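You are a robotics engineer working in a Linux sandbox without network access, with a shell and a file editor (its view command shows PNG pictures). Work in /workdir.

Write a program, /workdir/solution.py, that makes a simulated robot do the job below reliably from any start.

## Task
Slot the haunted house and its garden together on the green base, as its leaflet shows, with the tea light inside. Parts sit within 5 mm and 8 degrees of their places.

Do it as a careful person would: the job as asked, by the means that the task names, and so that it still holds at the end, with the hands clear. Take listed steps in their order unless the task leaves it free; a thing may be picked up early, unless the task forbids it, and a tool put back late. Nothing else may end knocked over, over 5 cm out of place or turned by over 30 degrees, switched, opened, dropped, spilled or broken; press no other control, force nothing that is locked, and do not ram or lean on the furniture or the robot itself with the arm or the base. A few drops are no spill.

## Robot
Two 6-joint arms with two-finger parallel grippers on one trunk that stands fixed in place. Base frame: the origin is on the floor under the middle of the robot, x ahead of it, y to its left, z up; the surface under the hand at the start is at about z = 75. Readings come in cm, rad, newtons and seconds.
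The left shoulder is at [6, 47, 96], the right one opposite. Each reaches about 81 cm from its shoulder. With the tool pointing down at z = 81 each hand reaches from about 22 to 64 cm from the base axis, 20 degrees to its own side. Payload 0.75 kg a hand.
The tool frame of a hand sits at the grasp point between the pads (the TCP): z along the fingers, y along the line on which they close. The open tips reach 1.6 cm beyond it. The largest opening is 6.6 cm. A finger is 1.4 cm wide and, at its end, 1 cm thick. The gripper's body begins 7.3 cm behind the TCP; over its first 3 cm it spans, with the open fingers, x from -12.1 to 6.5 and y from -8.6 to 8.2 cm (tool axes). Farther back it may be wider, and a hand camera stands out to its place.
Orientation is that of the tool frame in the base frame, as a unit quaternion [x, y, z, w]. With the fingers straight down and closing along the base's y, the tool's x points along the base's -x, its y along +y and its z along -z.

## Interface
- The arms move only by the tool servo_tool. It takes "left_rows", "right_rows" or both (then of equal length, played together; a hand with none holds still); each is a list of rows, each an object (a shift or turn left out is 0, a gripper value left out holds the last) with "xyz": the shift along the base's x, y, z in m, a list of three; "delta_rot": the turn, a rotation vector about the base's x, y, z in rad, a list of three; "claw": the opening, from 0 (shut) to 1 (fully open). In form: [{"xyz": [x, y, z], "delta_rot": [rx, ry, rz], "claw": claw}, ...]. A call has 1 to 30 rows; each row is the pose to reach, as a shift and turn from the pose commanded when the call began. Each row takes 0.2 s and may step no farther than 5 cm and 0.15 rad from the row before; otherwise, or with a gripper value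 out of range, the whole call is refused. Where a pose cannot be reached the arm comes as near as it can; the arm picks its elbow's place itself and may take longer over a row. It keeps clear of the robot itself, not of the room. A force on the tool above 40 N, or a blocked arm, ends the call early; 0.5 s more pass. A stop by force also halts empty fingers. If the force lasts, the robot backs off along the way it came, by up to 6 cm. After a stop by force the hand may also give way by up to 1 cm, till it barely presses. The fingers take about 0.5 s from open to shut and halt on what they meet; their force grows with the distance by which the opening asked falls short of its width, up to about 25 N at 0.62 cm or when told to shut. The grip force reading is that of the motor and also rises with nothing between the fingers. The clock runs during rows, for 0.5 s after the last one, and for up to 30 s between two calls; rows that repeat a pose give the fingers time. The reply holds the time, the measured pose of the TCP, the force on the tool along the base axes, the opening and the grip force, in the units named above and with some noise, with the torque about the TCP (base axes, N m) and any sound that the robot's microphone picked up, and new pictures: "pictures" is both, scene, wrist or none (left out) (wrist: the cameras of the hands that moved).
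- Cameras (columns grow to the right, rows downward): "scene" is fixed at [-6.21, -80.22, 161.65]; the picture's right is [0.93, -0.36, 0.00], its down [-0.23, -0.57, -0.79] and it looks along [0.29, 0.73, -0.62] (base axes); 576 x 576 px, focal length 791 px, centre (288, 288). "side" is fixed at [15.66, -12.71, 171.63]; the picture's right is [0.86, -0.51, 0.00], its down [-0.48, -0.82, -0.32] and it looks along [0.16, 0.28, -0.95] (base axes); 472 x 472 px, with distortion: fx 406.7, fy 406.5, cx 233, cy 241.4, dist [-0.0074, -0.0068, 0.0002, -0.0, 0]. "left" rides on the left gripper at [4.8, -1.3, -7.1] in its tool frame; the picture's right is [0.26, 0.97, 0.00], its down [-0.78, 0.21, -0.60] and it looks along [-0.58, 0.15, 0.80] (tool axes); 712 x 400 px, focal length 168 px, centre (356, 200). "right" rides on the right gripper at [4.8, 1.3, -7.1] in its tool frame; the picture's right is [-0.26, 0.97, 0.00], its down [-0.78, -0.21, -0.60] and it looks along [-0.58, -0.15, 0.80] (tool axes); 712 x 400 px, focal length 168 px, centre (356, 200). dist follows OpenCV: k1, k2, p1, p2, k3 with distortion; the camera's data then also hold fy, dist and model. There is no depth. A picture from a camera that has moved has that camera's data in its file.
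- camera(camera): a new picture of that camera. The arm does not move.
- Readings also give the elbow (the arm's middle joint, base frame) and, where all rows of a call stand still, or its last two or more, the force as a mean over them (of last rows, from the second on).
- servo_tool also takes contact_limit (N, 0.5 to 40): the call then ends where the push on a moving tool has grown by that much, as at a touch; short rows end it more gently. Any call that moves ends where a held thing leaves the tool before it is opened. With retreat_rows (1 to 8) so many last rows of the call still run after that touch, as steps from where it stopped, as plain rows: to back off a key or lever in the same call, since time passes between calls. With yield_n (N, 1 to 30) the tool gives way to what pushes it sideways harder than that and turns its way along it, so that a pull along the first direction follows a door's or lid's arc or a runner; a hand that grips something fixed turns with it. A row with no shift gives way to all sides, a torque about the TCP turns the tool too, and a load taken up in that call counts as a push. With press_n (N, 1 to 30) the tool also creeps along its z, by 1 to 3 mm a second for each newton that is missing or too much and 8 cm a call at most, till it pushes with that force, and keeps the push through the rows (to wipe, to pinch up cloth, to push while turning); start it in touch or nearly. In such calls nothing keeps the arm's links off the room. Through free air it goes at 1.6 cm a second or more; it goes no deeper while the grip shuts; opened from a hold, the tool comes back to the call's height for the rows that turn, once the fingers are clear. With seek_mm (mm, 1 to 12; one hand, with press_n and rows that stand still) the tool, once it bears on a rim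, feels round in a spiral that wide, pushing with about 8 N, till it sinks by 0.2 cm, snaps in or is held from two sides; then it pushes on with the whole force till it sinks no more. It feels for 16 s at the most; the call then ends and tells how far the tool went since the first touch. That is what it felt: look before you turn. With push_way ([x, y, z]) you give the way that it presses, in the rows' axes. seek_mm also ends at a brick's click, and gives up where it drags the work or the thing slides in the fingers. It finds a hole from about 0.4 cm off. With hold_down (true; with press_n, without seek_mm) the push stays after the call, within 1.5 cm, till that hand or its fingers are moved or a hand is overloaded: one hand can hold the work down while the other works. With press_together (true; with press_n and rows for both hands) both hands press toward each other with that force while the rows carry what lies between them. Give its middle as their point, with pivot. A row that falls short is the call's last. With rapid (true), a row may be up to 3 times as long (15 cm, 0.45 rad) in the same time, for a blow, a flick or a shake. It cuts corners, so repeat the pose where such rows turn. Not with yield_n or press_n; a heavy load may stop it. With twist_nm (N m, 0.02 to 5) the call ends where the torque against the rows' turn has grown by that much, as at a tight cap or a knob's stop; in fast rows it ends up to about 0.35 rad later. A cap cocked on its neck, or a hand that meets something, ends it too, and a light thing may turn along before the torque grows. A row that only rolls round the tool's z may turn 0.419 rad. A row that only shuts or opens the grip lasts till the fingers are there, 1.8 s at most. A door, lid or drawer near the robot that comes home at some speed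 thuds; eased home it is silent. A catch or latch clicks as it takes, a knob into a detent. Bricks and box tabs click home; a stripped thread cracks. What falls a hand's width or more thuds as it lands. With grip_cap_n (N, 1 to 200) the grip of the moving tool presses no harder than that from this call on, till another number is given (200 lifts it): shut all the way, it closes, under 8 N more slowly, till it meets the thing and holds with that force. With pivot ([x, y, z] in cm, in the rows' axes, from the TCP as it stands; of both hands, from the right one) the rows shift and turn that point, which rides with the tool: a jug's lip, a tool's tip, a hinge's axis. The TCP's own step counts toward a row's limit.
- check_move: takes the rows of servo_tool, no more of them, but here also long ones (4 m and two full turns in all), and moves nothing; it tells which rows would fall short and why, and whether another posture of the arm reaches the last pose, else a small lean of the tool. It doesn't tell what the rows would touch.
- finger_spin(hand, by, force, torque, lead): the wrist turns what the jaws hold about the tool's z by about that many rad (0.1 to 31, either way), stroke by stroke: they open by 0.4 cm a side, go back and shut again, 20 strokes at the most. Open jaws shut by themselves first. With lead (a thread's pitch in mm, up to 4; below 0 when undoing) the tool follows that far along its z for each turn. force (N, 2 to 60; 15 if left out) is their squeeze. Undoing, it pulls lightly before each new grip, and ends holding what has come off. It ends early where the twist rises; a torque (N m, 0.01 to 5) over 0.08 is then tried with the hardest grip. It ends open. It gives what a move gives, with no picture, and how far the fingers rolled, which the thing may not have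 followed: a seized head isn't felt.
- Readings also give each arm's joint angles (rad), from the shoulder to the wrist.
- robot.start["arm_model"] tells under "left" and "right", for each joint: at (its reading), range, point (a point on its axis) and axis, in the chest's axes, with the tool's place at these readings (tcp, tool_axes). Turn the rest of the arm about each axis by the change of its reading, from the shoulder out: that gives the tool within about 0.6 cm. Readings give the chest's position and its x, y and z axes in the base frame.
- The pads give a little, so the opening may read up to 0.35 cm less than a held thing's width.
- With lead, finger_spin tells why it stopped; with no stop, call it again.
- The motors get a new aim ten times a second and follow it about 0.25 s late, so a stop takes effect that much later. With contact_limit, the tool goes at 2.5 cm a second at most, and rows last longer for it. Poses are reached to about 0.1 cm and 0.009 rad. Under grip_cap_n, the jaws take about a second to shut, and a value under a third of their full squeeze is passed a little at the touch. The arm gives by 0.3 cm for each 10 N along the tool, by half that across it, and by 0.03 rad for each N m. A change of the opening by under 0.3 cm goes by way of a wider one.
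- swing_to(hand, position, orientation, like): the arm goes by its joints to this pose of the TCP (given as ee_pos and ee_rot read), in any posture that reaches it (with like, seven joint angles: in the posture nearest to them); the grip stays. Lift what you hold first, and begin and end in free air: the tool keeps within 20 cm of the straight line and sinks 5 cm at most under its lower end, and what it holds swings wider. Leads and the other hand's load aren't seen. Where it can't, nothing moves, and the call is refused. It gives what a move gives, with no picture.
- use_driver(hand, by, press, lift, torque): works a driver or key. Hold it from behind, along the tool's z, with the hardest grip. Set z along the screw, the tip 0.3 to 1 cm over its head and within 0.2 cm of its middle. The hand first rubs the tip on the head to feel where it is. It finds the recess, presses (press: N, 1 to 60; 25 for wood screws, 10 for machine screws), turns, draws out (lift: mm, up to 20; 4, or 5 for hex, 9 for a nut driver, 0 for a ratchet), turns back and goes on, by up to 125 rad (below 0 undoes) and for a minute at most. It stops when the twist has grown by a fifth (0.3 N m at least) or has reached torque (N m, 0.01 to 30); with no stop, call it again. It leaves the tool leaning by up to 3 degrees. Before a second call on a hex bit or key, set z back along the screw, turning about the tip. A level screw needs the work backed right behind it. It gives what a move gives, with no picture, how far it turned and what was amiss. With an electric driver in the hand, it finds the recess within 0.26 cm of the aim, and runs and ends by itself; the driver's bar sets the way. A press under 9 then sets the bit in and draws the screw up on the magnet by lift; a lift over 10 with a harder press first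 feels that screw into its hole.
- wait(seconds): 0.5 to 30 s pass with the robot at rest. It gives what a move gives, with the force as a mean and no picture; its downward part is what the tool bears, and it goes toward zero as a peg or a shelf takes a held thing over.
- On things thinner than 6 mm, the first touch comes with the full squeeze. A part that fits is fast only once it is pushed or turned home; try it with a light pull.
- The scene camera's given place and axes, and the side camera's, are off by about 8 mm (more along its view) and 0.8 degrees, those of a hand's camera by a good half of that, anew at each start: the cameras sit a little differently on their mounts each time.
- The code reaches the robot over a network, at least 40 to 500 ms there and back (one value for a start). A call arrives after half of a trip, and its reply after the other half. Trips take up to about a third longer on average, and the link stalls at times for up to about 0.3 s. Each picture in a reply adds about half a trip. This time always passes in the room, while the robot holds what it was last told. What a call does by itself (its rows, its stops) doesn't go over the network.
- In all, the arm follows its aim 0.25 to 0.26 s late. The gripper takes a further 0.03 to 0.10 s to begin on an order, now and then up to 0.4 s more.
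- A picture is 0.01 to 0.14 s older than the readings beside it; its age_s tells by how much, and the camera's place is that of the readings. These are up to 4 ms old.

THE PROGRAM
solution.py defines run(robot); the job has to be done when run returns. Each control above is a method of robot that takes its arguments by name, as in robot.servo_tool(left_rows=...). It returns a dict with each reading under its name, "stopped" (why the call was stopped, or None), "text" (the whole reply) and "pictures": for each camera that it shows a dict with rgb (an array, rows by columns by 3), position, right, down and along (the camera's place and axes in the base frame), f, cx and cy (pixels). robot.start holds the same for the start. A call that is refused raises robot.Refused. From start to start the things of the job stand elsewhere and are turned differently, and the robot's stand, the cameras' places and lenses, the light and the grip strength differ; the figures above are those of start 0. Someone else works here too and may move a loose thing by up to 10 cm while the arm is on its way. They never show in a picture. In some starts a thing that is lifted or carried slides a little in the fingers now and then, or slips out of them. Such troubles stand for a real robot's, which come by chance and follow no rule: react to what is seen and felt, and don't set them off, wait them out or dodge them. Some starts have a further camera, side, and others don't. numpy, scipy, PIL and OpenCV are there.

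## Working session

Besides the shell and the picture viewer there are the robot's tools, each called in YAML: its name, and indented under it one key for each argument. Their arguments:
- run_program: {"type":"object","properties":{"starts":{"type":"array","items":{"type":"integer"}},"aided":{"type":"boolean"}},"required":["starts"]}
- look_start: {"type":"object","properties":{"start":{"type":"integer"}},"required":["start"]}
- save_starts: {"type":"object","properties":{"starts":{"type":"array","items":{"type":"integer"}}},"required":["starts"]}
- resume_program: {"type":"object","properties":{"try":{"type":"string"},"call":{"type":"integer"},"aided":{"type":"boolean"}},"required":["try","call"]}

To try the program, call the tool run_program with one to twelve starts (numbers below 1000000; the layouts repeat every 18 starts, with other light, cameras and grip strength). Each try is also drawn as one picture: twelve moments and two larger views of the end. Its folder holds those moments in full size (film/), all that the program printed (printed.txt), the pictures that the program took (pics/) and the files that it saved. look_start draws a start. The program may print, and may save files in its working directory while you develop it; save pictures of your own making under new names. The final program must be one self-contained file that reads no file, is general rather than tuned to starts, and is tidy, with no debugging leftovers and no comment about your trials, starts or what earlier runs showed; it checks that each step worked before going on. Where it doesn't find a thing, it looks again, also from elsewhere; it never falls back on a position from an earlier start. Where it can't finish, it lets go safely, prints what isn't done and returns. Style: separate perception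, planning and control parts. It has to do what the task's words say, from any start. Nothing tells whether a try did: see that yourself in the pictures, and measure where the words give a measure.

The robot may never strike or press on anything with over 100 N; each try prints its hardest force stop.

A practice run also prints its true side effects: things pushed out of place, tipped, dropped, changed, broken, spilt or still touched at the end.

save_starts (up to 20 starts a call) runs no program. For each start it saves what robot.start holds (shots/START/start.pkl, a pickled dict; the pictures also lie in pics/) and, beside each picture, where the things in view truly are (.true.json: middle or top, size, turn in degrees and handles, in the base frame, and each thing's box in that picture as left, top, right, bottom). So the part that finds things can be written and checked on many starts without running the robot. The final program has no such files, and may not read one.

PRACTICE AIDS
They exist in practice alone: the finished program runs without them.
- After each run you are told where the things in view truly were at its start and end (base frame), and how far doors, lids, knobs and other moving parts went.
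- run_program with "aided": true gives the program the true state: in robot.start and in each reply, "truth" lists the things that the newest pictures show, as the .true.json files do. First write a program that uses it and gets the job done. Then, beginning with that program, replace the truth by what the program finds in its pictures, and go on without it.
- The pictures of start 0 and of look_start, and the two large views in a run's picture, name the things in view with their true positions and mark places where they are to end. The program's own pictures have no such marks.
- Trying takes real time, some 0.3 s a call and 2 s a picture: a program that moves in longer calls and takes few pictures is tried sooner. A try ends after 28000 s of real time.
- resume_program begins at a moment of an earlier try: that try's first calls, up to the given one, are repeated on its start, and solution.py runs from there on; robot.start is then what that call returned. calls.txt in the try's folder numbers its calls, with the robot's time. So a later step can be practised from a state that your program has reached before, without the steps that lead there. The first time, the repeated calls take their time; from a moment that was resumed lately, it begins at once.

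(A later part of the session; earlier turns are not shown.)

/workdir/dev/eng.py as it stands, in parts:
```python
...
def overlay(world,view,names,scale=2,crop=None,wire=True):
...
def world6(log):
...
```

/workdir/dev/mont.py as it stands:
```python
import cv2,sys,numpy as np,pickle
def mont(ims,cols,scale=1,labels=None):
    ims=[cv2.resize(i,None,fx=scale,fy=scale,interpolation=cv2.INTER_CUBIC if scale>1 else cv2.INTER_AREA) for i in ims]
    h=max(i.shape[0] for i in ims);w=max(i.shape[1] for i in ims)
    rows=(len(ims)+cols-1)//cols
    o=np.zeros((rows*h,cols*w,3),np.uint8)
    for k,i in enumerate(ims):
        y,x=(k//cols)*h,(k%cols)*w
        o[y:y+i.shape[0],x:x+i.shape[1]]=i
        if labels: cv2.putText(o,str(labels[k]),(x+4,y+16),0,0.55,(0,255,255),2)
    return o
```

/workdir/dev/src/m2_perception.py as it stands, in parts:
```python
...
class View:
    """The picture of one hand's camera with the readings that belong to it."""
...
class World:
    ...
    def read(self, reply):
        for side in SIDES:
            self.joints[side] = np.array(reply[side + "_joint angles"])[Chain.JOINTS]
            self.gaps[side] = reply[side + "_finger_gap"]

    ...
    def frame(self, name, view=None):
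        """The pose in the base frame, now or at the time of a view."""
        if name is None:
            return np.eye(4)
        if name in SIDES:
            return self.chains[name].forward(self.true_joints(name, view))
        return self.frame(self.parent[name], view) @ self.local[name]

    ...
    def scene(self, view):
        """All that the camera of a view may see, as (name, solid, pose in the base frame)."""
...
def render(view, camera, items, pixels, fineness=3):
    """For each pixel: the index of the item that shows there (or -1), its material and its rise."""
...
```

View /workdir/dev/a.png

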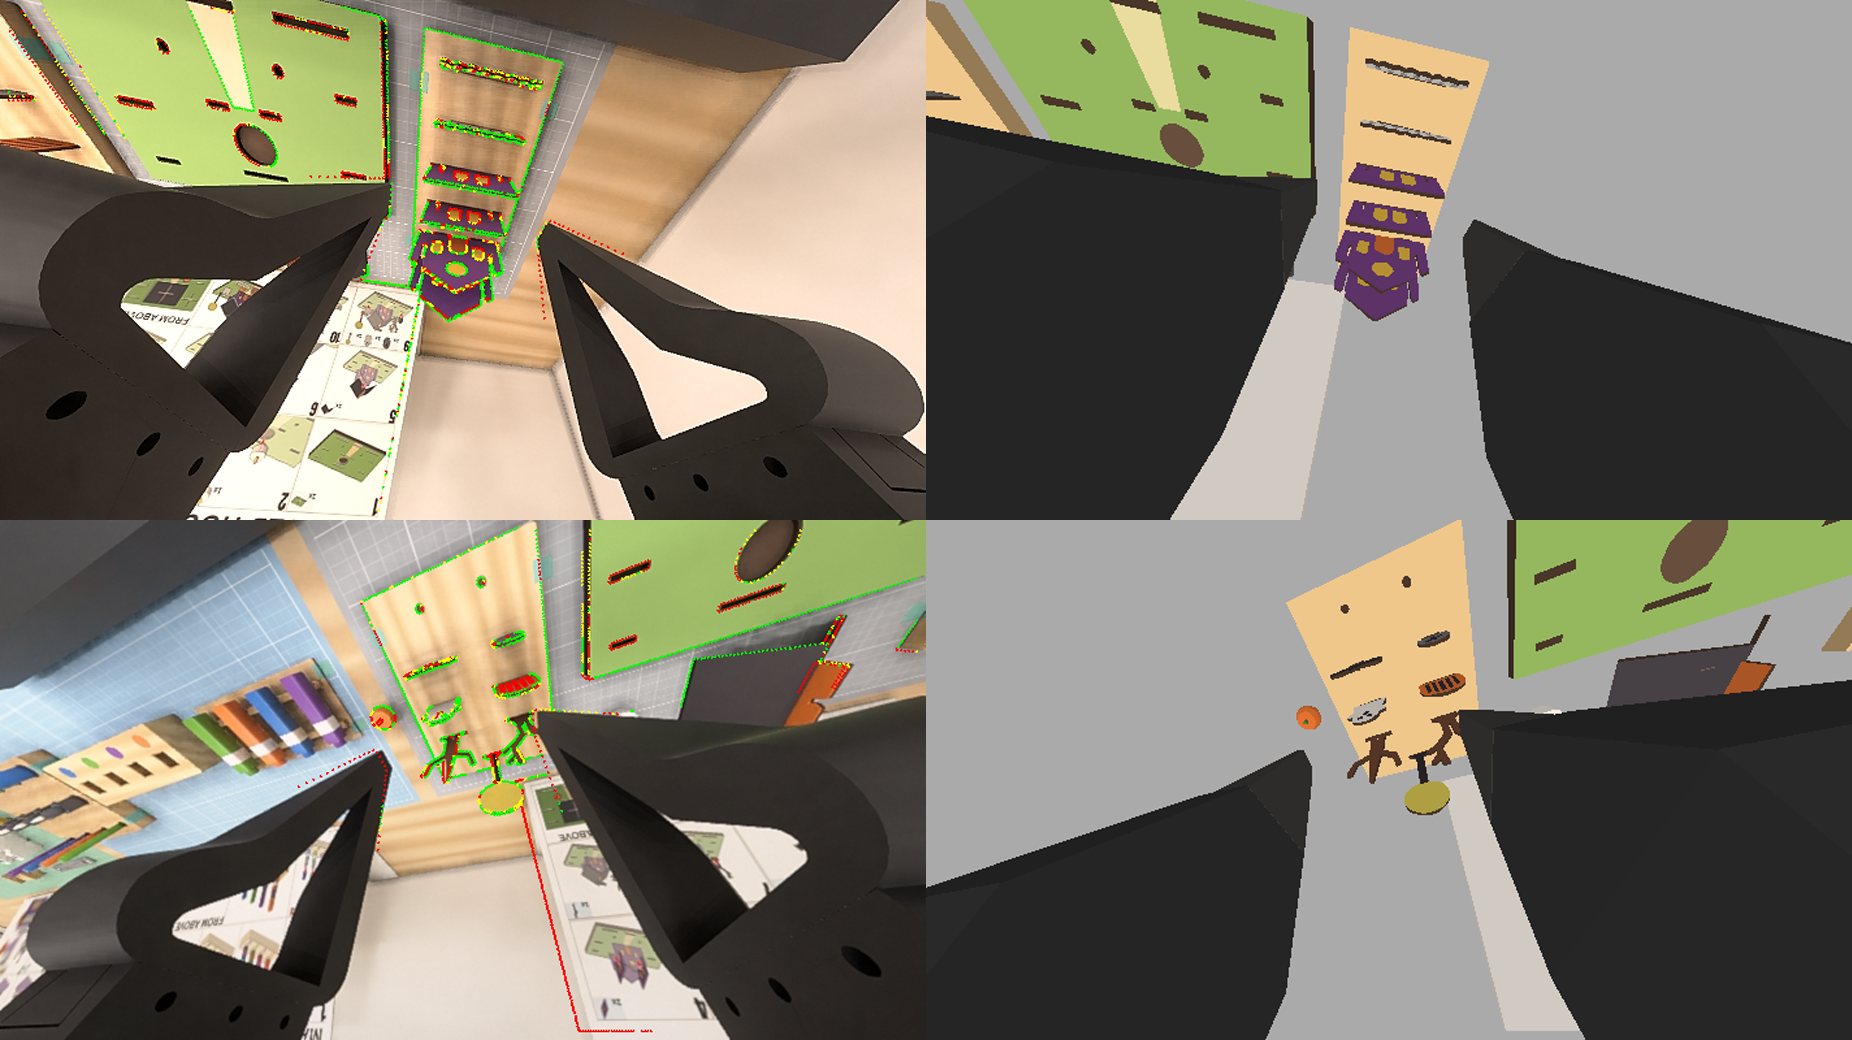

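```bash
cd /workdir && cat > dev/t5.py <<'EOF'
import sys;sys.path.insert(0,'dev')
from eng import *
log=pickle.load(open('runs/006_start6/log.pkl','rb'))
w=world6(log)
px=np.stack(np.meshgrid(np.arange(712),np.arange(400)),-1).reshape(-1,2).astype(float)
names='OPEN HIDDEN FINGER GREEN SAND BURNT RECESS WOOD DOWEL PURPLE YELLOW MOON ORANGE BARK BLACK GREY WHITE SLATE FLAME STEM PAPER'.split()
acc={}
for k,o in enumerate(log):
    if k==0 or 'left_joint angles' not in o: continue
    w.read(o)
    for s in SIDES:
        if s not in o.get('pictures',{}): continue
        v=View(s,o['pictures'][s],w.joints,w.gaps)
        items=w.scene(v)
        i,m,r=render(v,w.frame(eye(s),v),items,px,1)
        m=m.reshape(400,712);r=r.reshape(400,712);i=i.reshape(400,712)
        for mat in np.unique(m):
            for nm in set(items[j][0] for j in np.unique(i[m==mat]) if j>=0):
                own=np.isin(i,[j for j,it in enumerate(items) if it[0]==nm])
                for lo,hi in((-1,.35),(.35,.9),(.9,1.01)):
                    mask=cv2.erode(((m==mat)&own&(r>=lo)&(r<hi)).astype(np.uint8),np.ones((3,3)))>0
                    if mask.sum()>3: acc.setdefault((names[mat],nm,lo,s),[]).append(np.median(v.rgb[mask],0))
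for key in sorted(acc):
    a=np.array(acc[key])
    if len(a)>1:print(key,len(a),np.median(a,0).round(),np.percentile(a.mean(1),[10,90]).round())
EOF
python3 dev/t5.py
```

```text
('BARK', 'forked tree', -1, 'left') 8 [85. 56. 33.] [31. 71.]
('BARK', 'forked tree', -1, 'right') 16 [92. 62. 40.] [41. 77.]
('BARK', 'tall tree', -1, 'left') 5 [78. 54. 42.] [41. 81.]
('BARK', 'tall tree', -1, 'right') 18 [95. 62. 41.] [ 52. 106.]
('BLACK', 'bat', -1, 'left') 5 [68. 50. 40.] [50. 59.]
('BLACK', 'bat', -1, 'right') 15 [53. 39. 29.] [30. 75.]
('BLACK', 'gate', -1, 'left') 6 [146.  72.  40.] [ 74. 101.]
('BLACK', 'gate', -1, 'right') 14 [102.  47.  23.] [39. 81.]
('BLACK', 'ghost', -1, 'right') 9 [132. 118. 104.] [ 78. 159.]
('BLACK', 'gravestone', -1, 'left') 2 [55. 40. 30.] [38. 45.]
('BLACK', 'gravestone', -1, 'right') 12 [67. 60. 55.] [39. 74.]
('BLACK', 'moon', -1, 'left') 4 [46. 26. 10.] [18. 40.]
('BLACK', 'moon', -1, 'right') 16 [58. 45. 39.] [32. 94.]
('BURNT', 'base', -1, 'left') 8 [26. 19. 14.] [16. 49.]
('BURNT', 'base', -1, 'right') 14 [42. 35. 26.] [25. 82.]
('BURNT', 'base', 0.9, 'left') 24 [30. 22.  8.] [11. 49.]
('BURNT', 'base', 0.9, 'right') 18 [34. 29. 19.] [ 20. 113.]
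('BURNT', 'bat', -1, 'left') 2 [71. 44. 28.] [46. 49.]
('BURNT', 'bat', -1, 'right') 6 [72. 51. 32.] [ 46. 160.]
('BURNT', 'bat', 0.35, 'right') 6 [84. 62. 43.] [ 55. 111.]
('BURNT', 'bat', 0.9, 'right') 10 [93. 69. 50.] [65. 95.]
('BURNT', 'door wall', -1, 'left') 3 [60. 40. 32.] [31. 47.]
('BURNT', 'door wall', 0.35, 'left') 10 [89. 60. 54.] [52. 82.]
('BURNT', 'first fence', -1, 'left') 4 [58. 38. 20.] [32. 40.]
('BURNT', 'first fence', -1, 'right') 3 [53. 36. 22.] [35. 38.]
('BURNT', 'first fence', 0.35, 'left') 9 [66. 44. 28.] [37. 54.]
('BURNT', 'first fence', 0.35, 'right') 2 [65. 47. 32.] [44. 52.]
('BURNT', 'first side wall', -1, 'left') 5 [65. 45. 32.] [40. 52.]
('BURNT', 'first side wall', 0.9, 'left') 5 [98. 66. 48.] [ 66. 104.]
('BURNT', 'forked tree', -1, 'left') 5 [56. 30. 16.] [31. 74.]
('BURNT', 'forked tree', -1, 'right') 4 [97. 66. 46.] [ 44. 150.]
('BURNT', 'forked tree', 0.35, 'left') 5 [70. 45. 31.] [46. 85.]
('BURNT', 'forked tree', 0.35, 'right') 4 [99. 68. 47.] [ 53. 137.]
('BURNT', 'forked tree', 0.9, 'right') 2 [96. 68. 51.] [72. 72.]
('BURNT', 'garden rack', 0.9, 'left') 4 [58. 29.  8.] [ 21. 107.]
('BURNT', 'garden rack', 0.9, 'right') 21 [112.  82.  54.] [ 49. 136.]
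('BURNT', 'gate', -1, 'left') 3 [52. 24. 12.] [26. 31.]
('BURNT', 'gate', -1, 'right') 2 [175. 126.  90.] [ 97. 163.]
('BURNT', 'gate', 0.35, 'right') 5 [164. 101.  55.] [ 69. 154.]
('BURNT', 'gate', 0.9, 'right') 6 [140.  85.  50.] [ 69. 144.]
('BURNT', 'ghost', -1, 'right') 3 [103.  81.  59.] [ 39. 128.]
('BURNT', 'ghost', 0.35, 'right') 7 [90. 68. 49.] [ 59. 119.]
('BURNT', 'gravestone', -1, 'left') 3 [44. 23.  6.] [21. 29.]
('BURNT', 'gravestone', -1, 'right') 3 [96. 73. 50.] [ 36. 138.]
('BURNT', 'gravestone', 0.35, 'left') 2 [79. 53. 38.] [56. 57.]
('BURNT', 'gravestone', 0.35, 'right') 7 [83. 61. 41.] [50. 96.]
('BURNT', 'gravestone', 0.9, 'right') 6 [131. 103.  76.] [ 65. 179.]
('BURNT', 'moon', -1, 'left') 3 [46. 28. 14.] [22. 32.]
('BURNT', 'moon', -1, 'right') 2 [60. 42. 26.] [40. 46.]
('BURNT', 'moon', 0.35, 'left') 3 [73. 50. 13.] [41. 57.]
('BURNT', 'moon', 0.35, 'right') 4 [80. 59. 42.] [ 58. 134.]
('BURNT', 'rear wall', -1, 'right') 2 [82. 62. 42.] [59. 65.]
('BURNT', 'rear wall', 0.35, 'left') 6 [86. 54. 54.] [43. 80.]
('BURNT', 'roof', -1, 'left') 9 [54. 42. 32.] [33. 48.]
('BURNT', 'roof', -1, 'right') 7 [47. 42. 36.] [34. 49.]
('BURNT', 'roof', 0.35, 'left') 5 [64. 45. 32.] [31. 53.]
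('BURNT', 'roof', 0.9, 'left') 7 [97. 62. 33.] [54. 85.]
('BURNT', 'second fence', -1, 'left') 4 [53. 36. 22.] [35. 38.]
('BURNT', 'second fence', -1, 'right') 2 [48. 35. 24.] [35. 36.]
('BURNT', 'second fence', 0.35, 'left') 10 [65. 43. 28.] [23. 48.]
('BURNT', 'second fence', 0.35, 'right') 2 [63. 46. 34.] [44. 52.]
('BURNT', 'second side wall', -1, 'left') 6 [61. 36. 17.] [33. 58.]
('BURNT', 'second side wall', -1, 'right') 2 [77. 56. 40.] [48. 68.]
('BURNT', 'second side wall', 0.9, 'left') 9 [93. 60. 44.] [54. 73.]
('BURNT', 'tall tree', -1, 'right') 3 [53. 32. 18.] [26. 43.]
('DOWEL', 'garden rack', -1, 'left') 17 [103.  80.  56.] [53. 90.]
('DOWEL', 'garden rack', -1, 'right') 10 [68. 55. 44.] [51. 69.]
('DOWEL', 'wall rack', -1, 'left') 12 [117.  92.  61.] [ 73. 101.]
('DOWEL', 'wall rack', -1, 'right') 7 [101.  83.  58.] [ 75. 103.]
('FINGER', 'left', -1, 'left') 25 [58. 51. 43.] [41. 58.]
('FINGER', 'right', -1, 'left') 3 [41. 35. 30.] [32. 39.]
('FINGER', 'right', -1, 'right') 22 [48. 42. 36.] [34. 53.]
('FINGER', 'right', 0.35, 'right') 2 [58. 54. 52.] [53. 56.]
('FLAME', 'tea light', -1, 'left') 10 [195. 145.  81.] [114. 156.]
('FLAME', 'tea light', -1, 'right') 4 [212. 174. 122.] [146. 187.]
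('GREEN', 'base', 0.9, 'left') 24 [166. 187. 104.] [129. 178.]
('GREEN', 'base', 0.9, 'right') 18 [136. 162.  88.] [ 85. 152.]
('GREY', 'gravestone', -1, 'left') 6 [111.  96.  84.] [ 82. 117.]
('GREY', 'gravestone', -1, 'right') 18 [88. 79. 74.] [69. 96.]
('HIDDEN', 'left', -1, 'left') 25 [48. 41. 36.] [36. 50.]
('HIDDEN', 'left', 0.35, 'left') 14 [79. 70. 64.] [52. 92.]
('HIDDEN', 'right', -1, 'left') 3 [66. 60. 55.] [47. 62.]
('HIDDEN', 'right', -1, 'right') 22 [41. 37. 35.] [33. 48.]
('HIDDEN', 'right', 0.35, 'right') 10 [51. 48. 46.] [36. 68.]
('MOON', 'moon', -1, 'left') 4 [224. 186.  94.] [162. 205.]
('MOON', 'moon', -1, 'right') 14 [196. 166.  70.] [115. 163.]
('OPEN', 'first fence', -1, 'left') 3 [32. 15.  2.] [ 10. 117.]
('OPEN', 'first fence', -1, 'right') 2 [91. 77. 65.] [69. 87.]
('OPEN', 'second fence', -1, 'left') 7 [50. 29. 16.] [ 5. 99.]
('ORANGE', 'door wall', -1, 'left') 13 [136.  64.  29.] [68. 82.]
('ORANGE', 'first pumpkin', -1, 'left') 7 [133.  66.  30.] [63. 95.]
('ORANGE', 'first pumpkin', -1, 'right') 11 [142.  72.  32.] [69. 93.]
('ORANGE', 'first pumpkin', 0.35, 'left') 4 [197.  97.  40.] [100. 136.]
('ORANGE', 'first pumpkin', 0.35, 'right') 12 [181.  93.  38.] [ 94. 127.]
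('ORANGE', 'first pumpkin', 0.9, 'left') 3 [254. 168.  92.] [165. 186.]
('ORANGE', 'first pumpkin', 0.9, 'right') 13 [227. 139.  67.] [124. 166.]
('ORANGE', 'gate', -1, 'left') 3 [188.  90.  37.] [101. 109.]
('ORANGE', 'gate', -1, 'right') 18 [156.  77.  33.] [62. 94.]
('ORANGE', 'roof', -1, 'left') 12 [146.  70.  34.] [67. 98.]
('ORANGE', 'roof', -1, 'right') 5 [156.  79.  37.] [ 59. 104.]
('PAPER', 'leaflet', 0.35, 'left') 24 [243. 221. 201.] [172. 247.]
('PAPER', 'leaflet', 0.35, 'right') 15 [204. 188. 175.] [162. 218.]
('PURPLE', 'door wall', -1, 'left') 16 [106.  62.  97.] [76. 97.]
('PURPLE', 'door wall', -1, 'right') 3 [78. 47. 76.] [47. 75.]
('PURPLE', 'first side wall', -1, 'left') 17 [95. 54. 81.] [51. 84.]
('PURPLE', 'first side wall', -1, 'right') 2 [78. 47. 69.] [62. 67.]
('PURPLE', 'rear wall', -1, 'left') 17 [77. 46. 75.] [46. 75.]
('PURPLE', 'rear wall', -1, 'right') 3 [56. 33. 57.] [47. 50.]
('PURPLE', 'second side wall', -1, 'left') 15 [95. 58. 80.] [70. 87.]
('PURPLE', 'second side wall', -1, 'right') 3 [82. 48. 79.] [52. 73.]
('RECESS', 'base', 0.9, 'left') 15 [92. 68. 52.] [57. 85.]
('RECESS', 'base', 0.9, 'right') 8 [75. 58. 46.] [54. 67.]
('SAND', 'base', 0.9, 'left') 12 [254. 230. 177.] [185. 235.]
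('SAND', 'base', 0.9, 'right') 8 [212. 190. 143.] [167. 202.]
('SLATE', 'roof', -1, 'right') 2 [14. 12. 10.] [ 9. 15.]
('SLATE', 'roof', 0.35, 'left') 20 [64. 53. 50.] [46. 72.]
('SLATE', 'roof', 0.35, 'right') 10 [64. 58. 55.] [52. 70.]
('STEM', 'first pumpkin', -1, 'right') 5 [86. 60. 20.] [45. 75.]
('STEM', 'first pumpkin', 0.9, 'right') 2 [197. 120.  56.] [110. 139.]
('WHITE', 'first fence', -1, 'left') 7 [147. 121.  97.] [105. 136.]
('WHITE', 'first fence', -1, 'right') 2 [120. 105.  89.] [100. 110.]
('WHITE', 'ghost', -1, 'left') 7 [217. 179. 148.] [167. 203.]
('WHITE', 'ghost', -1, 'right') 18 [169. 150. 132.] [134. 170.]
('WHITE', 'second fence', -1, 'left') 11 [160. 132. 106.] [119. 142.]
('WHITE', 'tea light', -1, 'left') 15 [136. 124. 111.] [108. 145.]
('WHITE', 'tea light', -1, 'right') 10 [144. 138. 130.] [107. 163.]
('WHITE', 'tea light', 0.9, 'left') 14 [254. 238. 224.] [211. 249.]
('WHITE', 'tea light', 0.9, 'right') 10 [238. 228. 220.] [198. 236.]
('WOOD', 'garden rack', 0.9, 'left') 17 [247. 201. 144.] [179. 221.]
('WOOD', 'garden rack', 0.9, 'right') 22 [223. 184. 136.] [155. 201.]
('WOOD', 'wall rack', 0.9, 'left') 19 [180. 140.  94.] [117. 150.]
('WOOD', 'wall rack', 0.9, 'right') 5 [157. 125.  87.] [111. 137.]
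('YELLOW', 'door wall', -1, 'left') 14 [218. 162.  54.] [120. 161.]
('YELLOW', 'door wall', -1, 'right') 2 [153. 116.  57.] [107. 111.]
('YELLOW', 'first side wall', -1, 'left') 17 [146. 102.  47.] [ 73. 127.]
('YELLOW', 'first side wall', -1, 'right') 2 [121.  86.  50.] [81. 90.]
('YELLOW', 'rear wall', -1, 'left') 12 [141.  97.  37.] [ 72. 105.]
('YELLOW', 'second side wall', -1, 'left') 13 [176. 134.  60.] [101. 145.]
('YELLOW', 'second side wall', -1, 'right') 3 [150. 113.  55.] [101. 109.]
```

```bash
cd /workdir && cat > dev/t6.py <<'EOF'
import sys;sys.path.insert(0,'dev')
from eng import *
ims=[]
for k in range(18):
    st=pickle.load(open(f'shots/{k}/start.pkl','rb'))
    for s in SIDES:
        p=st['pictures'][s];ims.append(cv2.resize(np.ascontiguousarray(p['rgb'][...,::-1]),(320,180),interpolation=cv2.INTER_AREA))
        print(k,s,p['f'],p['cx'],p['cy'],p['rgb'].reshape(-1,3).mean(0).round(),end=' | ')
    print()
cv2.imwrite('dev/a.png',mont(ims,6,1))
EOF
python3 dev/t6.py
```

```text
0 left 168.5 356.0 200.0 [142. 138. 125.] | 0 right 168.5 356.0 200.0 [135. 129. 112.] | 
1 left 168.5 356.0 200.0 [140. 138. 122.] | 1 right 168.5 356.0 200.0 [117. 113. 104.] | 
2 left 168.5 356.0 200.0 [137. 127. 111.] | 2 right 168.5 356.0 200.0 [131. 129. 117.] | 
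3 left 168.5 356.0 200.0 [164. 162. 147.] | 3 right 168.5 356.0 200.0 [124. 122. 110.] | 
4 left 168.5 356.0 200.0 [155. 152. 133.] | 4 right 168.5 356.0 200.0 [114. 111.  97.] | 
5 left 168.5 356.0 200.0 [186. 174. 149.] | 5 right 168.5 356.0 200.0 [131. 124. 116.] | 
6 left 168.5 356.0 200.0 [132. 118. 100.] | 6 right 168.5 356.0 200.0 [129. 124. 109.] | 
7 left 168.5 356.0 200.0 [166. 166. 149.] | 7 right 168.5 356.0 200.0 [109. 105.  91.] | 
8 left 168.5 356.0 200.0 [167. 161. 148.] | 8 right 168.5 356.0 200.0 [151. 155. 140.] | 
9 left 168.5 356.0 200.0 [161. 157. 139.] | 9 right 168.5 356.0 200.0 [150. 155. 139.] | 
10 left 168.5 356.0 200.0 [140. 137. 124.] | 10 right 168.5 356.0 200.0 [137. 143. 129.] | 
11 left 168.5 356.0 200.0 [166. 168. 152.] | 11 right 168.5 356.0 200.0 [149. 146. 132.] | 
12 left 168.5 356.0 200.0 [145. 134. 113.] | 12 right 168.5 356.0 200.0 [127. 124. 106.] | 
13 left 168.5 356.0 200.0 [157. 150. 131.] | 13 right 168.5 356.0 200.0 [125. 125. 109.] | 
14 left 168.5 356.0 200.0 [158. 155. 134.] | 14 right 168.5 356.0 200.0 [126. 129. 127.] | 
15 left 168.5 356.0 200.0 [166. 157. 141.] | 15 right 168.5 356.0 200.0 [126. 128. 113.] | 
16 left 168.5 356.0 200.0 [167. 169. 154.] | 16 right 168.5 356.0 200.0 [118. 116. 109.] | 
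17 left 168.5 356.0 200.0 [131. 133. 120.] | 17 right 168.5 356.0 200.0 [117. 115. 101.] | 
```

View /workdir/dev/a.png

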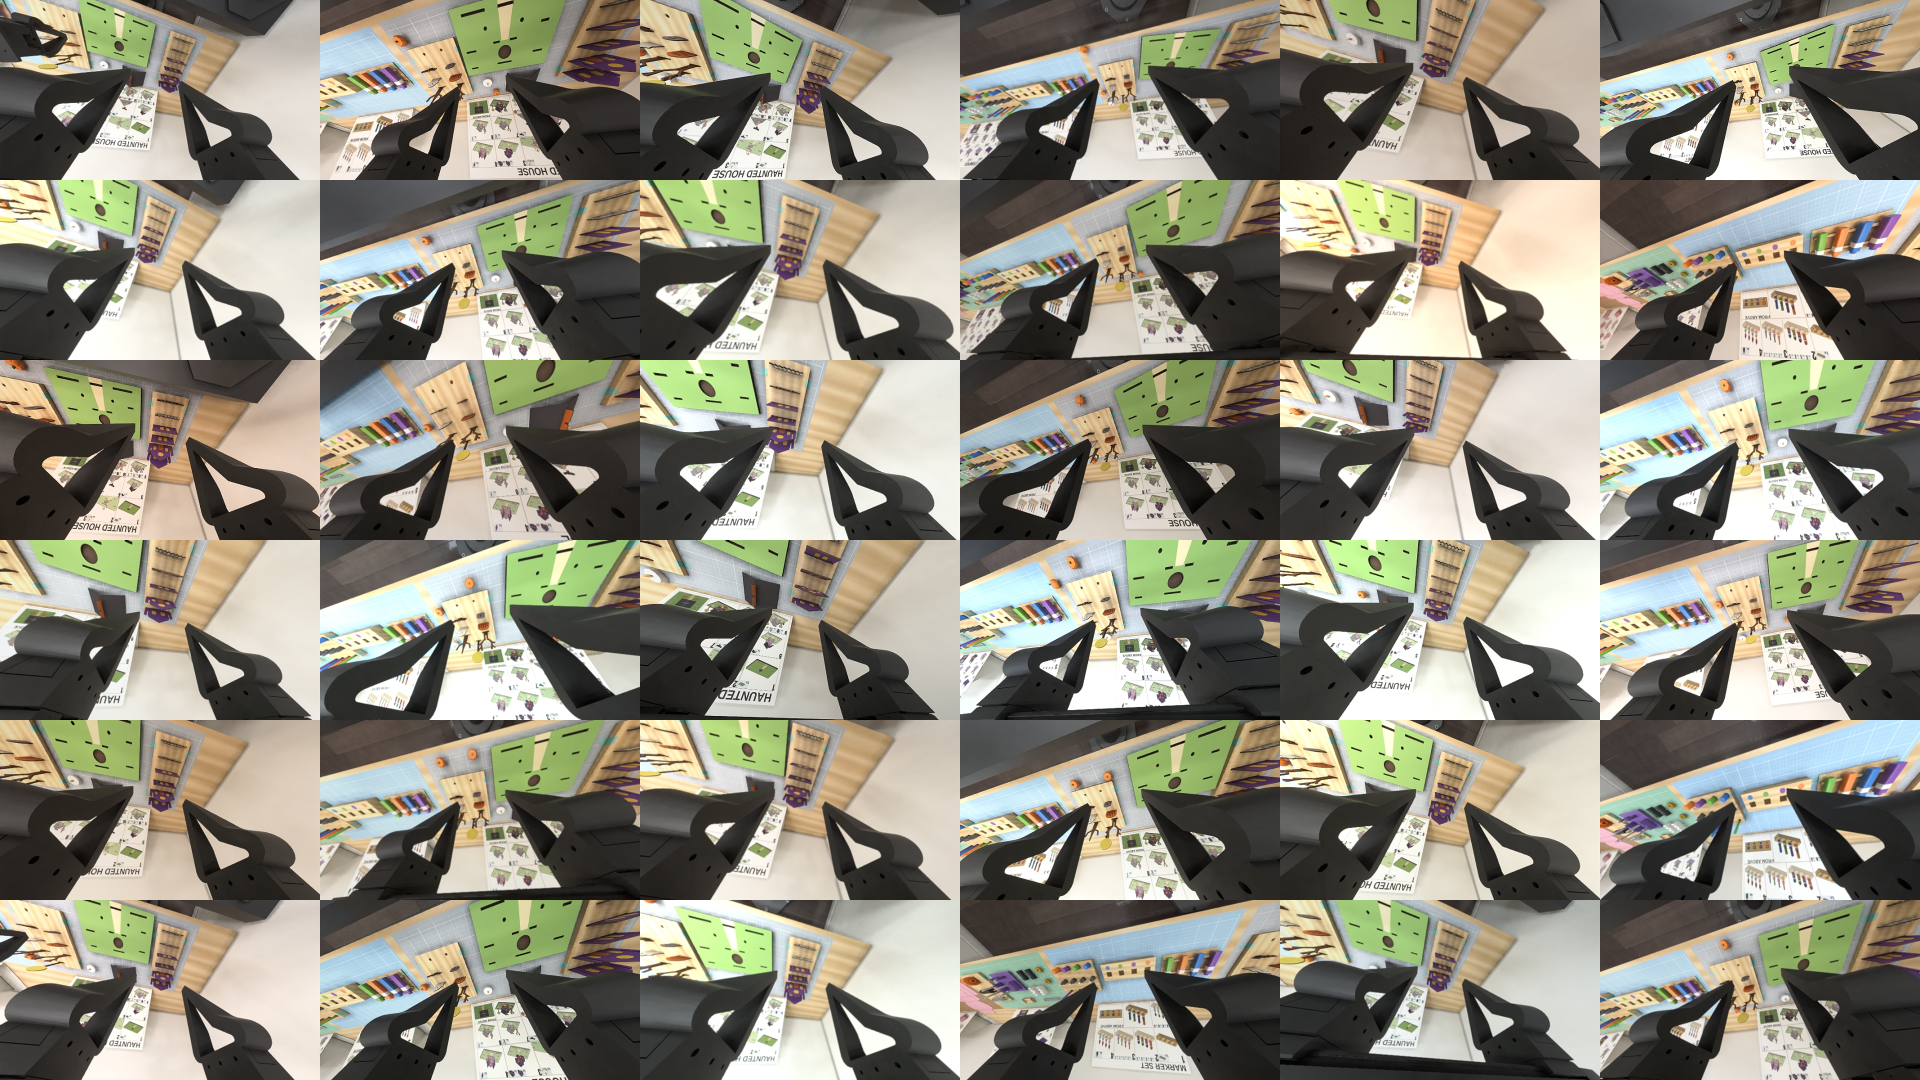

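```bash
cd /workdir && cat > dev/t7.py <<'EOF'
import sys;sys.path.insert(0,'dev')
from eng import *
for r in ('006','007','008'):
    log=pickle.load(open(f'runs/{r}_start6/log.pkl','rb'))
    print(r,[(k,o.get('tag'),''.join(s[0] for s in SIDES if s in o.get('pictures',{})),o.get('left_finger_gap'),o.get('right_finger_gap')) for k,o in enumerate(log) if o.get('pictures')])
EOF
python3 dev/t7.py; cat dev/e6.py
```

```text
006 [(0, 'start', 'lr', 6.6, 6.61), (2, 'v', 'l', 6.6, 6.61), (3, 'v', 'l', 6.6, 6.61), (4, 'v', 'l', 6.6, 6.61), (5, 'v', 'l', 6.6, 6.61), (6, 'v', 'l', 6.6, 6.61), (7, 'v', 'l', 3.26, 6.61), (8, 'v', 'l', 1.99, 6.61), (9, 'v', 'l', 0.99, 6.61), (10, 'v', 'l', 0.39, 6.61), (11, 'v', 'l', 3.28, 6.61), (12, 'v', 'l', 6.58, 6.61), (13, 'v', 'l', 5.01, 6.61), (14, 'v', 'l', 5.01, 6.61), (15, 'v', 'l', 6.6, 6.61), (16, 'roof', 'l', 6.6, 6.61), (17, 'roof', 'l', 6.6, 6.61), (18, 'roof', 'l', 6.6, 6.61), (19, 'light', 'l', 6.6, 6.61), (20, 'light', 'l', 6.6, 6.61), (21, 'v', 'l', 6.6, 6.61), (22, 'v', 'l', 6.6, 6.61), (23, 'v', 'l', 6.6, 6.61), (24, 'v', 'l', 6.6, 6.61), (25, 'v', 'l', 6.6, 6.61), (26, '', 'l', 6.6, 6.61), (27, 'v', 'r', 6.6, 6.61), (28, 'v', 'r', 6.6, 6.61), (29, 'v', 'r', 6.6, 6.61), (30, 'v', 'r', 6.6, 6.61), (31, 'v', 'r', 6.6, 6.61), (32, 'pump', 'r', 6.6, 6.61), (33, 'pump', 'r', 6.6, 6.61), (34, 'pump', 'r', 6.6, 6.61), (35, 'v', 'r', 6.6, 6.61), (36, 'pump', 'r', 6.6, 6.61), (37, 'pump', 'r', 6.6, 6.61), (38, 'v', 'r', 6.6, 4.99), (39, 'v', 'r', 6.6, 3.32), (40, 'v', 'r', 6.6, 1.99), (41, 'v', 'r', 6.6, 1.01), (42, 'v', 'r', 6.6, 0.41), (43, 'v', 'r', 6.6, 6.61), (44, 'v', 'r', 6.6, 6.61), (45, 'v', 'r', 6.6, 6.61), (46, 'v', 'r', 6.6, 6.61), (47, 'v', 'r', 6.6, 6.61), (48, 'v', 'r', 6.6, 6.61)]
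007 [(0, 'start', 'lr', 6.6, 6.61), (8, 'pre rear', 'l', 2.05, 6.61), (9, 'shut rear', 'l', 0.21, 6.61), (10, 'up rear', 'l', 0.2, 6.61), (14, 'show rear', 'r', 0.2, 6.61), (15, 'show rear', 'r', 0.2, 6.61), (19, 'drop rear', 'l', 4.0, 6.61), (25, 'pre door', 'l', 1.99, 6.61), (26, 'shut door', 'l', 0.19, 6.61), (27, 'up door', 'l', 0.19, 6.61), (31, 'show door', 'r', 0.19, 6.61), (32, 'show door', 'r', 0.19, 6.61), (36, 'drop door', 'l', 3.99, 6.61), (42, 'pre short', 'l', 1.99, 6.61), (43, 'shut short', 'l', 0.19, 6.61), (44, 'up short', 'l', 0.21, 6.61), (48, 'show short', 'r', 0.21, 6.61), (52, 'drop short', 'l', 4.0, 6.61), (58, 'pre fence', 'l', 2.0, 6.61), (59, 'shut fence', 'l', 0.21, 6.61), (60, 'up fence', 'l', 0.2, 6.61), (64, 'show fence', 'r', 0.2, 6.61), (68, 'drop fence', 'l', 3.98, 6.61), (77, 'pre moon', 'r', 6.59, 2.02), (78, 'shut moon', 'r', 6.59, 0.21), (79, 'up moon', 'r', 6.59, 0.21), (83, 'show moon', 'l', 6.59, 0.21), (84, 'show moon', 'l', 6.59, 0.21), (88, 'drop moon', 'r', 6.59, 3.93), (94, 'pre tall', 'r', 6.59, 2.03), (95, 'shut tall', 'r', 6.59, 0.28), (96, 'up tall', 'r', 6.59, 0.28), (100, 'show tall', 'l', 6.59, 0.28), (101, 'show tall', 'l', 6.59, 0.28), (105, 'drop tall', 'r', 6.59, 3.99), (111, 'pre fork', 'r', 6.59, 1.98), (112, 'shut fork', 'r', 6.59, 0.23), (113, 'up fork', 'r', 6.59, 0.24), (117, 'show fork', 'l', 6.59, 0.24), (118, 'show fork', 'l', 6.59, 0.24), (122, 'drop fork', 'r', 6.59, 3.93), (128, 'pre ghost', 'r', 6.59, 1.98), (129, 'shut ghost', 'r', 6.59, 0.2), (130, 'up ghost', 'r', 6.59, 0.2), (134, 'show ghost', 'l', 6.59, 0.2), (138, 'drop ghost', 'r', 6.59, 3.99), (144, 'pre gate', 'r', 6.59, 2.0), (145, 'shut gate', 'r', 6.59, 0.16), (146, 'up gate', 'r', 6.59, 0.16), (150, 'show gate', 'l', 6.59, 0.16), (154, 'drop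 gate', 'r', 6.59, 3.98), (160, 'pre bat', 'r', 6.59, 1.99), (161, 'shut bat', 'r', 6.59, 0.29), (162, 'up bat', 'r', 6.59, 0.29), (166, 'show bat', 'l', 6.59, 0.29), (170, 'drop bat', 'r', 6.59, 3.96), (176, 'pre grave', 'r', 6.59, 1.97), (177, 'shut grave', 'r', 6.59, 0.18), (178, 'up grave', 'r', 6.59, 0.18), (182, 'show grave', 'l', 6.59, 0.18), (186, 'drop grave', 'r', 6.59, 3.97)]
008 [(0, 'start', 'lr', 6.6, 6.61), (7, 'turn left 0 0', 'r', 0.02, 6.61), (9, 'turn left 30 0', 'r', 0.02, 6.61), (11, 'turn left 60 0', 'r', 0.02, 6.61), (13, 'turn left 90 0', 'r', 0.02, 6.61), (15, 'turn left 120 0', 'r', 0.02, 6.61), (17, 'turn left 150 0', 'r', 0.02, 6.61), (19, 'turn left 90 0', 'r', 0.02, 6.61), (21, 'turn left 45 0', 'r', 0.02, 6.61), (23, 'turn left 0 0', 'r', 0.02, 6.61), (25, 'turn left -30 0', 'r', 0.02, 6.61), (27, 'turn left -60 0', 'r', 0.02, 6.61), (29, 'turn left -90 0', 'r', 0.02, 6.61), (31, 'turn left -90 1', 'r', 6.6, 6.61), (33, 'turn left -45 1', 'r', 6.6, 6.61), (35, 'turn left 0 1', 'r', 6.6, 6.61), (37, 'turn left 45 1', 'r', 6.6, 6.61), (39, 'turn left 90 1', 'r', 6.6, 6.61), (44, 'above roof', 'l', 2.03, 6.61), (46, 'pre roof', 'l', 2.03, 6.61), (47, 'shut roof', 'l', 0.25, 6.61), (48, 'up roof', 'l', 0.25, 6.61), (53, 'show roof 0 0', 'r', 0.25, 6.61), (55, 'show roof 45 0', 'r', 0.25, 6.61), (57, 'show roof 90 0', 'r', 0.25, 6.61), (59, 'show roof 90 40', 'r', 0.25, 6.61), (61, 'show roof 0 -40', 'r', 0.25, 6.61), (67, 'drop roof', 'l', 1.93, 6.61), (72, 'above light', 'l', 6.6, 6.61), (74, 'pre light', 'l', 6.56, 6.61), (75, 'shut light', 'l', 0.0, 6.61), (76, 'up light', 'l', 0.0, 6.61), (81, 'show light 0 0', 'r', 0.0, 6.61), (83, 'show light 45 0', 'r', 0.0, 6.61), (85, 'show light 90 0', 'r', 0.0, 6.61), (87, 'show light 90 40', 'r', 0.0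, 6.61), (89, 'show light 0 -40', 'r', 0.0, 6.61), (96, 'drop light', 'l', 6.63, 6.61), (104, 'turn right 0 0', 'l', 6.63, 0.0), (106, 'turn right 45 0', 'l', 6.63, 0.0), (108, 'turn right 90 0', 'l', 6.63, 0.0), (110, 'turn right 0 0', 'l', 6.63, 0.0), (112, 'turn right -45 0', 'l', 6.63, 0.0), (117, 'above pump', 'r', 6.63, 5.26), (119, 'pre pump', 'r', 6.63, 5.27), (120, 'shut pump', 'r', 6.63, 2.6), (121, 'up pump', 'r', 6.63, 2.6), (126, 'show pump 0 0', 'l', 6.63, 2.6), (128, 'show pump 45 0', 'l', 6.63, 2.6), (130, 'show pump 90 0', 'l', 6.63, 2.6), (132, 'show pump 90 40', 'l', 6.63, 2.6), (134, 'show pump 0 -40', 'l', 6.63, 2.61), (140, 'drop pump', 'r', 6.63, 5.29)]
OFF={'left': [-0.0068, -0.0053, 0.0074, 0.0222, -0.01, -0.0952], 'right': [-0.007, 0.0088, -0.0125, -0.0005, 0.0246, 0.0586]}
def run(robot):
    LOG.append(dict(robot.start,tag='start'))
    A={s:Arm(robot,s) for s in('left','right')}
    K={s:Kin(robot.start['arm_model'][s],np.array([0,0,96.])) for s in A}
    for a in A.values(): a.R=DOWN
    def true(s): return K[s].fk(joints(A[s].last,s)+OFF[s])
    def to(s,p,R,n=1,**k):
        a=A[s]
        for i in range(n):
            tp,tR=true(s);last=i==n-1
            q=K[s].ik(np.array(p,float),R,joints(a.last,s)+OFF[s])-OFF[s]
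            mp,mR=K[s].fk(joints(a.last,s));gp,gR=K[s].fk(q)
            dR=Rot.from_matrix(mR@a.R.T)
            if i==0 and np.linalg.norm(gp-mp)>6: o=a.go(gp+BIAS[s][0],BIAS[s][1]@gR,**(k if last else {x:y for x,y in k.items() if x=='claw'}))
            else: o=a.go(a.p+gp-mp,a.R@mR.T@gR,**(k if last else {x:y for x,y in k.items() if x=='claw'}))
            mp,mR=K[s].fk(joints(a.last,s));BIAS[s]=(a.p-mp,a.R@mR.T)
        tp,tR=true(s);print('   true err',tp-p,np.degrees(Rot.from_matrix(tR@R.T).as_rotvec()))
        return o
    BIAS={s:(np.zeros(3),np.eye(3)) for s in A}
    to('right',[30,-25,105],DOWN)
    for s,v in (('left','right'),('right','left')):
        sg=1 if s=='left' else -1
        Rv=rz(90*sg)@ry(-75)@DOWN
        to(s,[32,30*sg,105],DOWN)
        to(v,[32,-12*sg,104],Rv,claw=1)
        to(s,[32,14*sg,100],DOWN,claw=0)
        to(v,[32,-4*sg,104],Rv)
        for cl,yaws in ((0,(0,30,60,90,120,150,90,45,0,-30,-60,-90)),(1,(-90,-45,0,45,90))) if s=='left' else ((0,(0,45,90,0,-45)),):
            for y in yaws: to(s,[32,14*sg,100],rz(y*sg*-1)@DOWN,claw=cl,hold=2);to(v,[32,-4*sg,104],Rv,pictures='wrist',hold=1,tag=f'turn {s} {y} {cl}')
        to(s,[32,14*sg,102],DOWN)
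        to(v,[32,-10*sg,106],Rv)
        for name,P,claw in ((('roof',[43.8,20.25,82.0],.3),('light',[43.9,6.75,77.2],1)) if s=='left' else (('pump',[34.2,-20.6,77.9],.8),)):
            P=np.array(P)+[.47,0,0]
            if name=='light': to(v,[28,-25*sg,106],DOWN)
            to(s,[P[0],P[1],96],DOWN,claw=claw)
            to(s,P+[0,0,5],DOWN,n=2,pictures='wrist',tag='above '+name)
            to(s,P,DOWN,n=2,pictures='wrist',tag='pre '+name)
            A[s].go(claw=0,hold=3,pictures='wrist',tag='shut '+name)
            to(s,P+[0,0,5],DOWN,step=1,pictures='wrist',tag='up '+name)
            to(s,[P[0],P[1],102],DOWN)
            to(s,[32,12*sg,107],DOWN,n=2)
            d=12 if name=='roof' else 5
            for y,t in ((0,0),(45,0),(90,0),(90,40),(0,-40)):
                to(s,[32,12*sg,107],rx(-abs(t)*sg)@rz(-y*sg)@DOWN,n=1)
                to(v,[32,(12-d)*sg,106 if name=='roof' else 107],Rv,claw=1,pictures='wrist',hold=2,tag=f'show {name} {y} {t}')
            to(v,[32,-10*sg,106],Rv)
            if name=='light': to(v,[28,-25*sg,106],DOWN)
            to(s,[P[0],P[1],100],DOWN)
            to(s,P+[0,0,3],DOWN,n=2)
            to(s,P+[0,0,-.3],DOWN,step=.5,contact_limit=6,tag='down '+name)
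            A[s].go(claw=claw,hold=3,pictures='wrist',tag='drop '+name)
            to(s,[P[0],P[1],100],DOWN)
        to(v,[30,-25*sg,108],DOWN)
    dump()
```

```bash
cd /workdir && cat > dev/t7.py <<'EOF'
import sys;sys.path.insert(0,'dev')
from eng import *
log=pickle.load(open('runs/006_start6/log.pkl','rb'))
w=world6(log);ims=[]
for k,s in ((4,'left'),(8,'left'),(10,'left'),(29,'right'),(40,'right'),(42,'right')):
    w.read(log[k]);v=View(s,log[k]['pictures'][s],w.joints,w.gaps)
    v.rgb=255*(v.rgb/255)**.6
    ims.append(overlay(w,v,[s],3,(250,110,470,330)))
cv2.imwrite('dev/a.png',mont(ims,3,1))
EOF
python3 dev/t7.py
```

```text
(no output)
```

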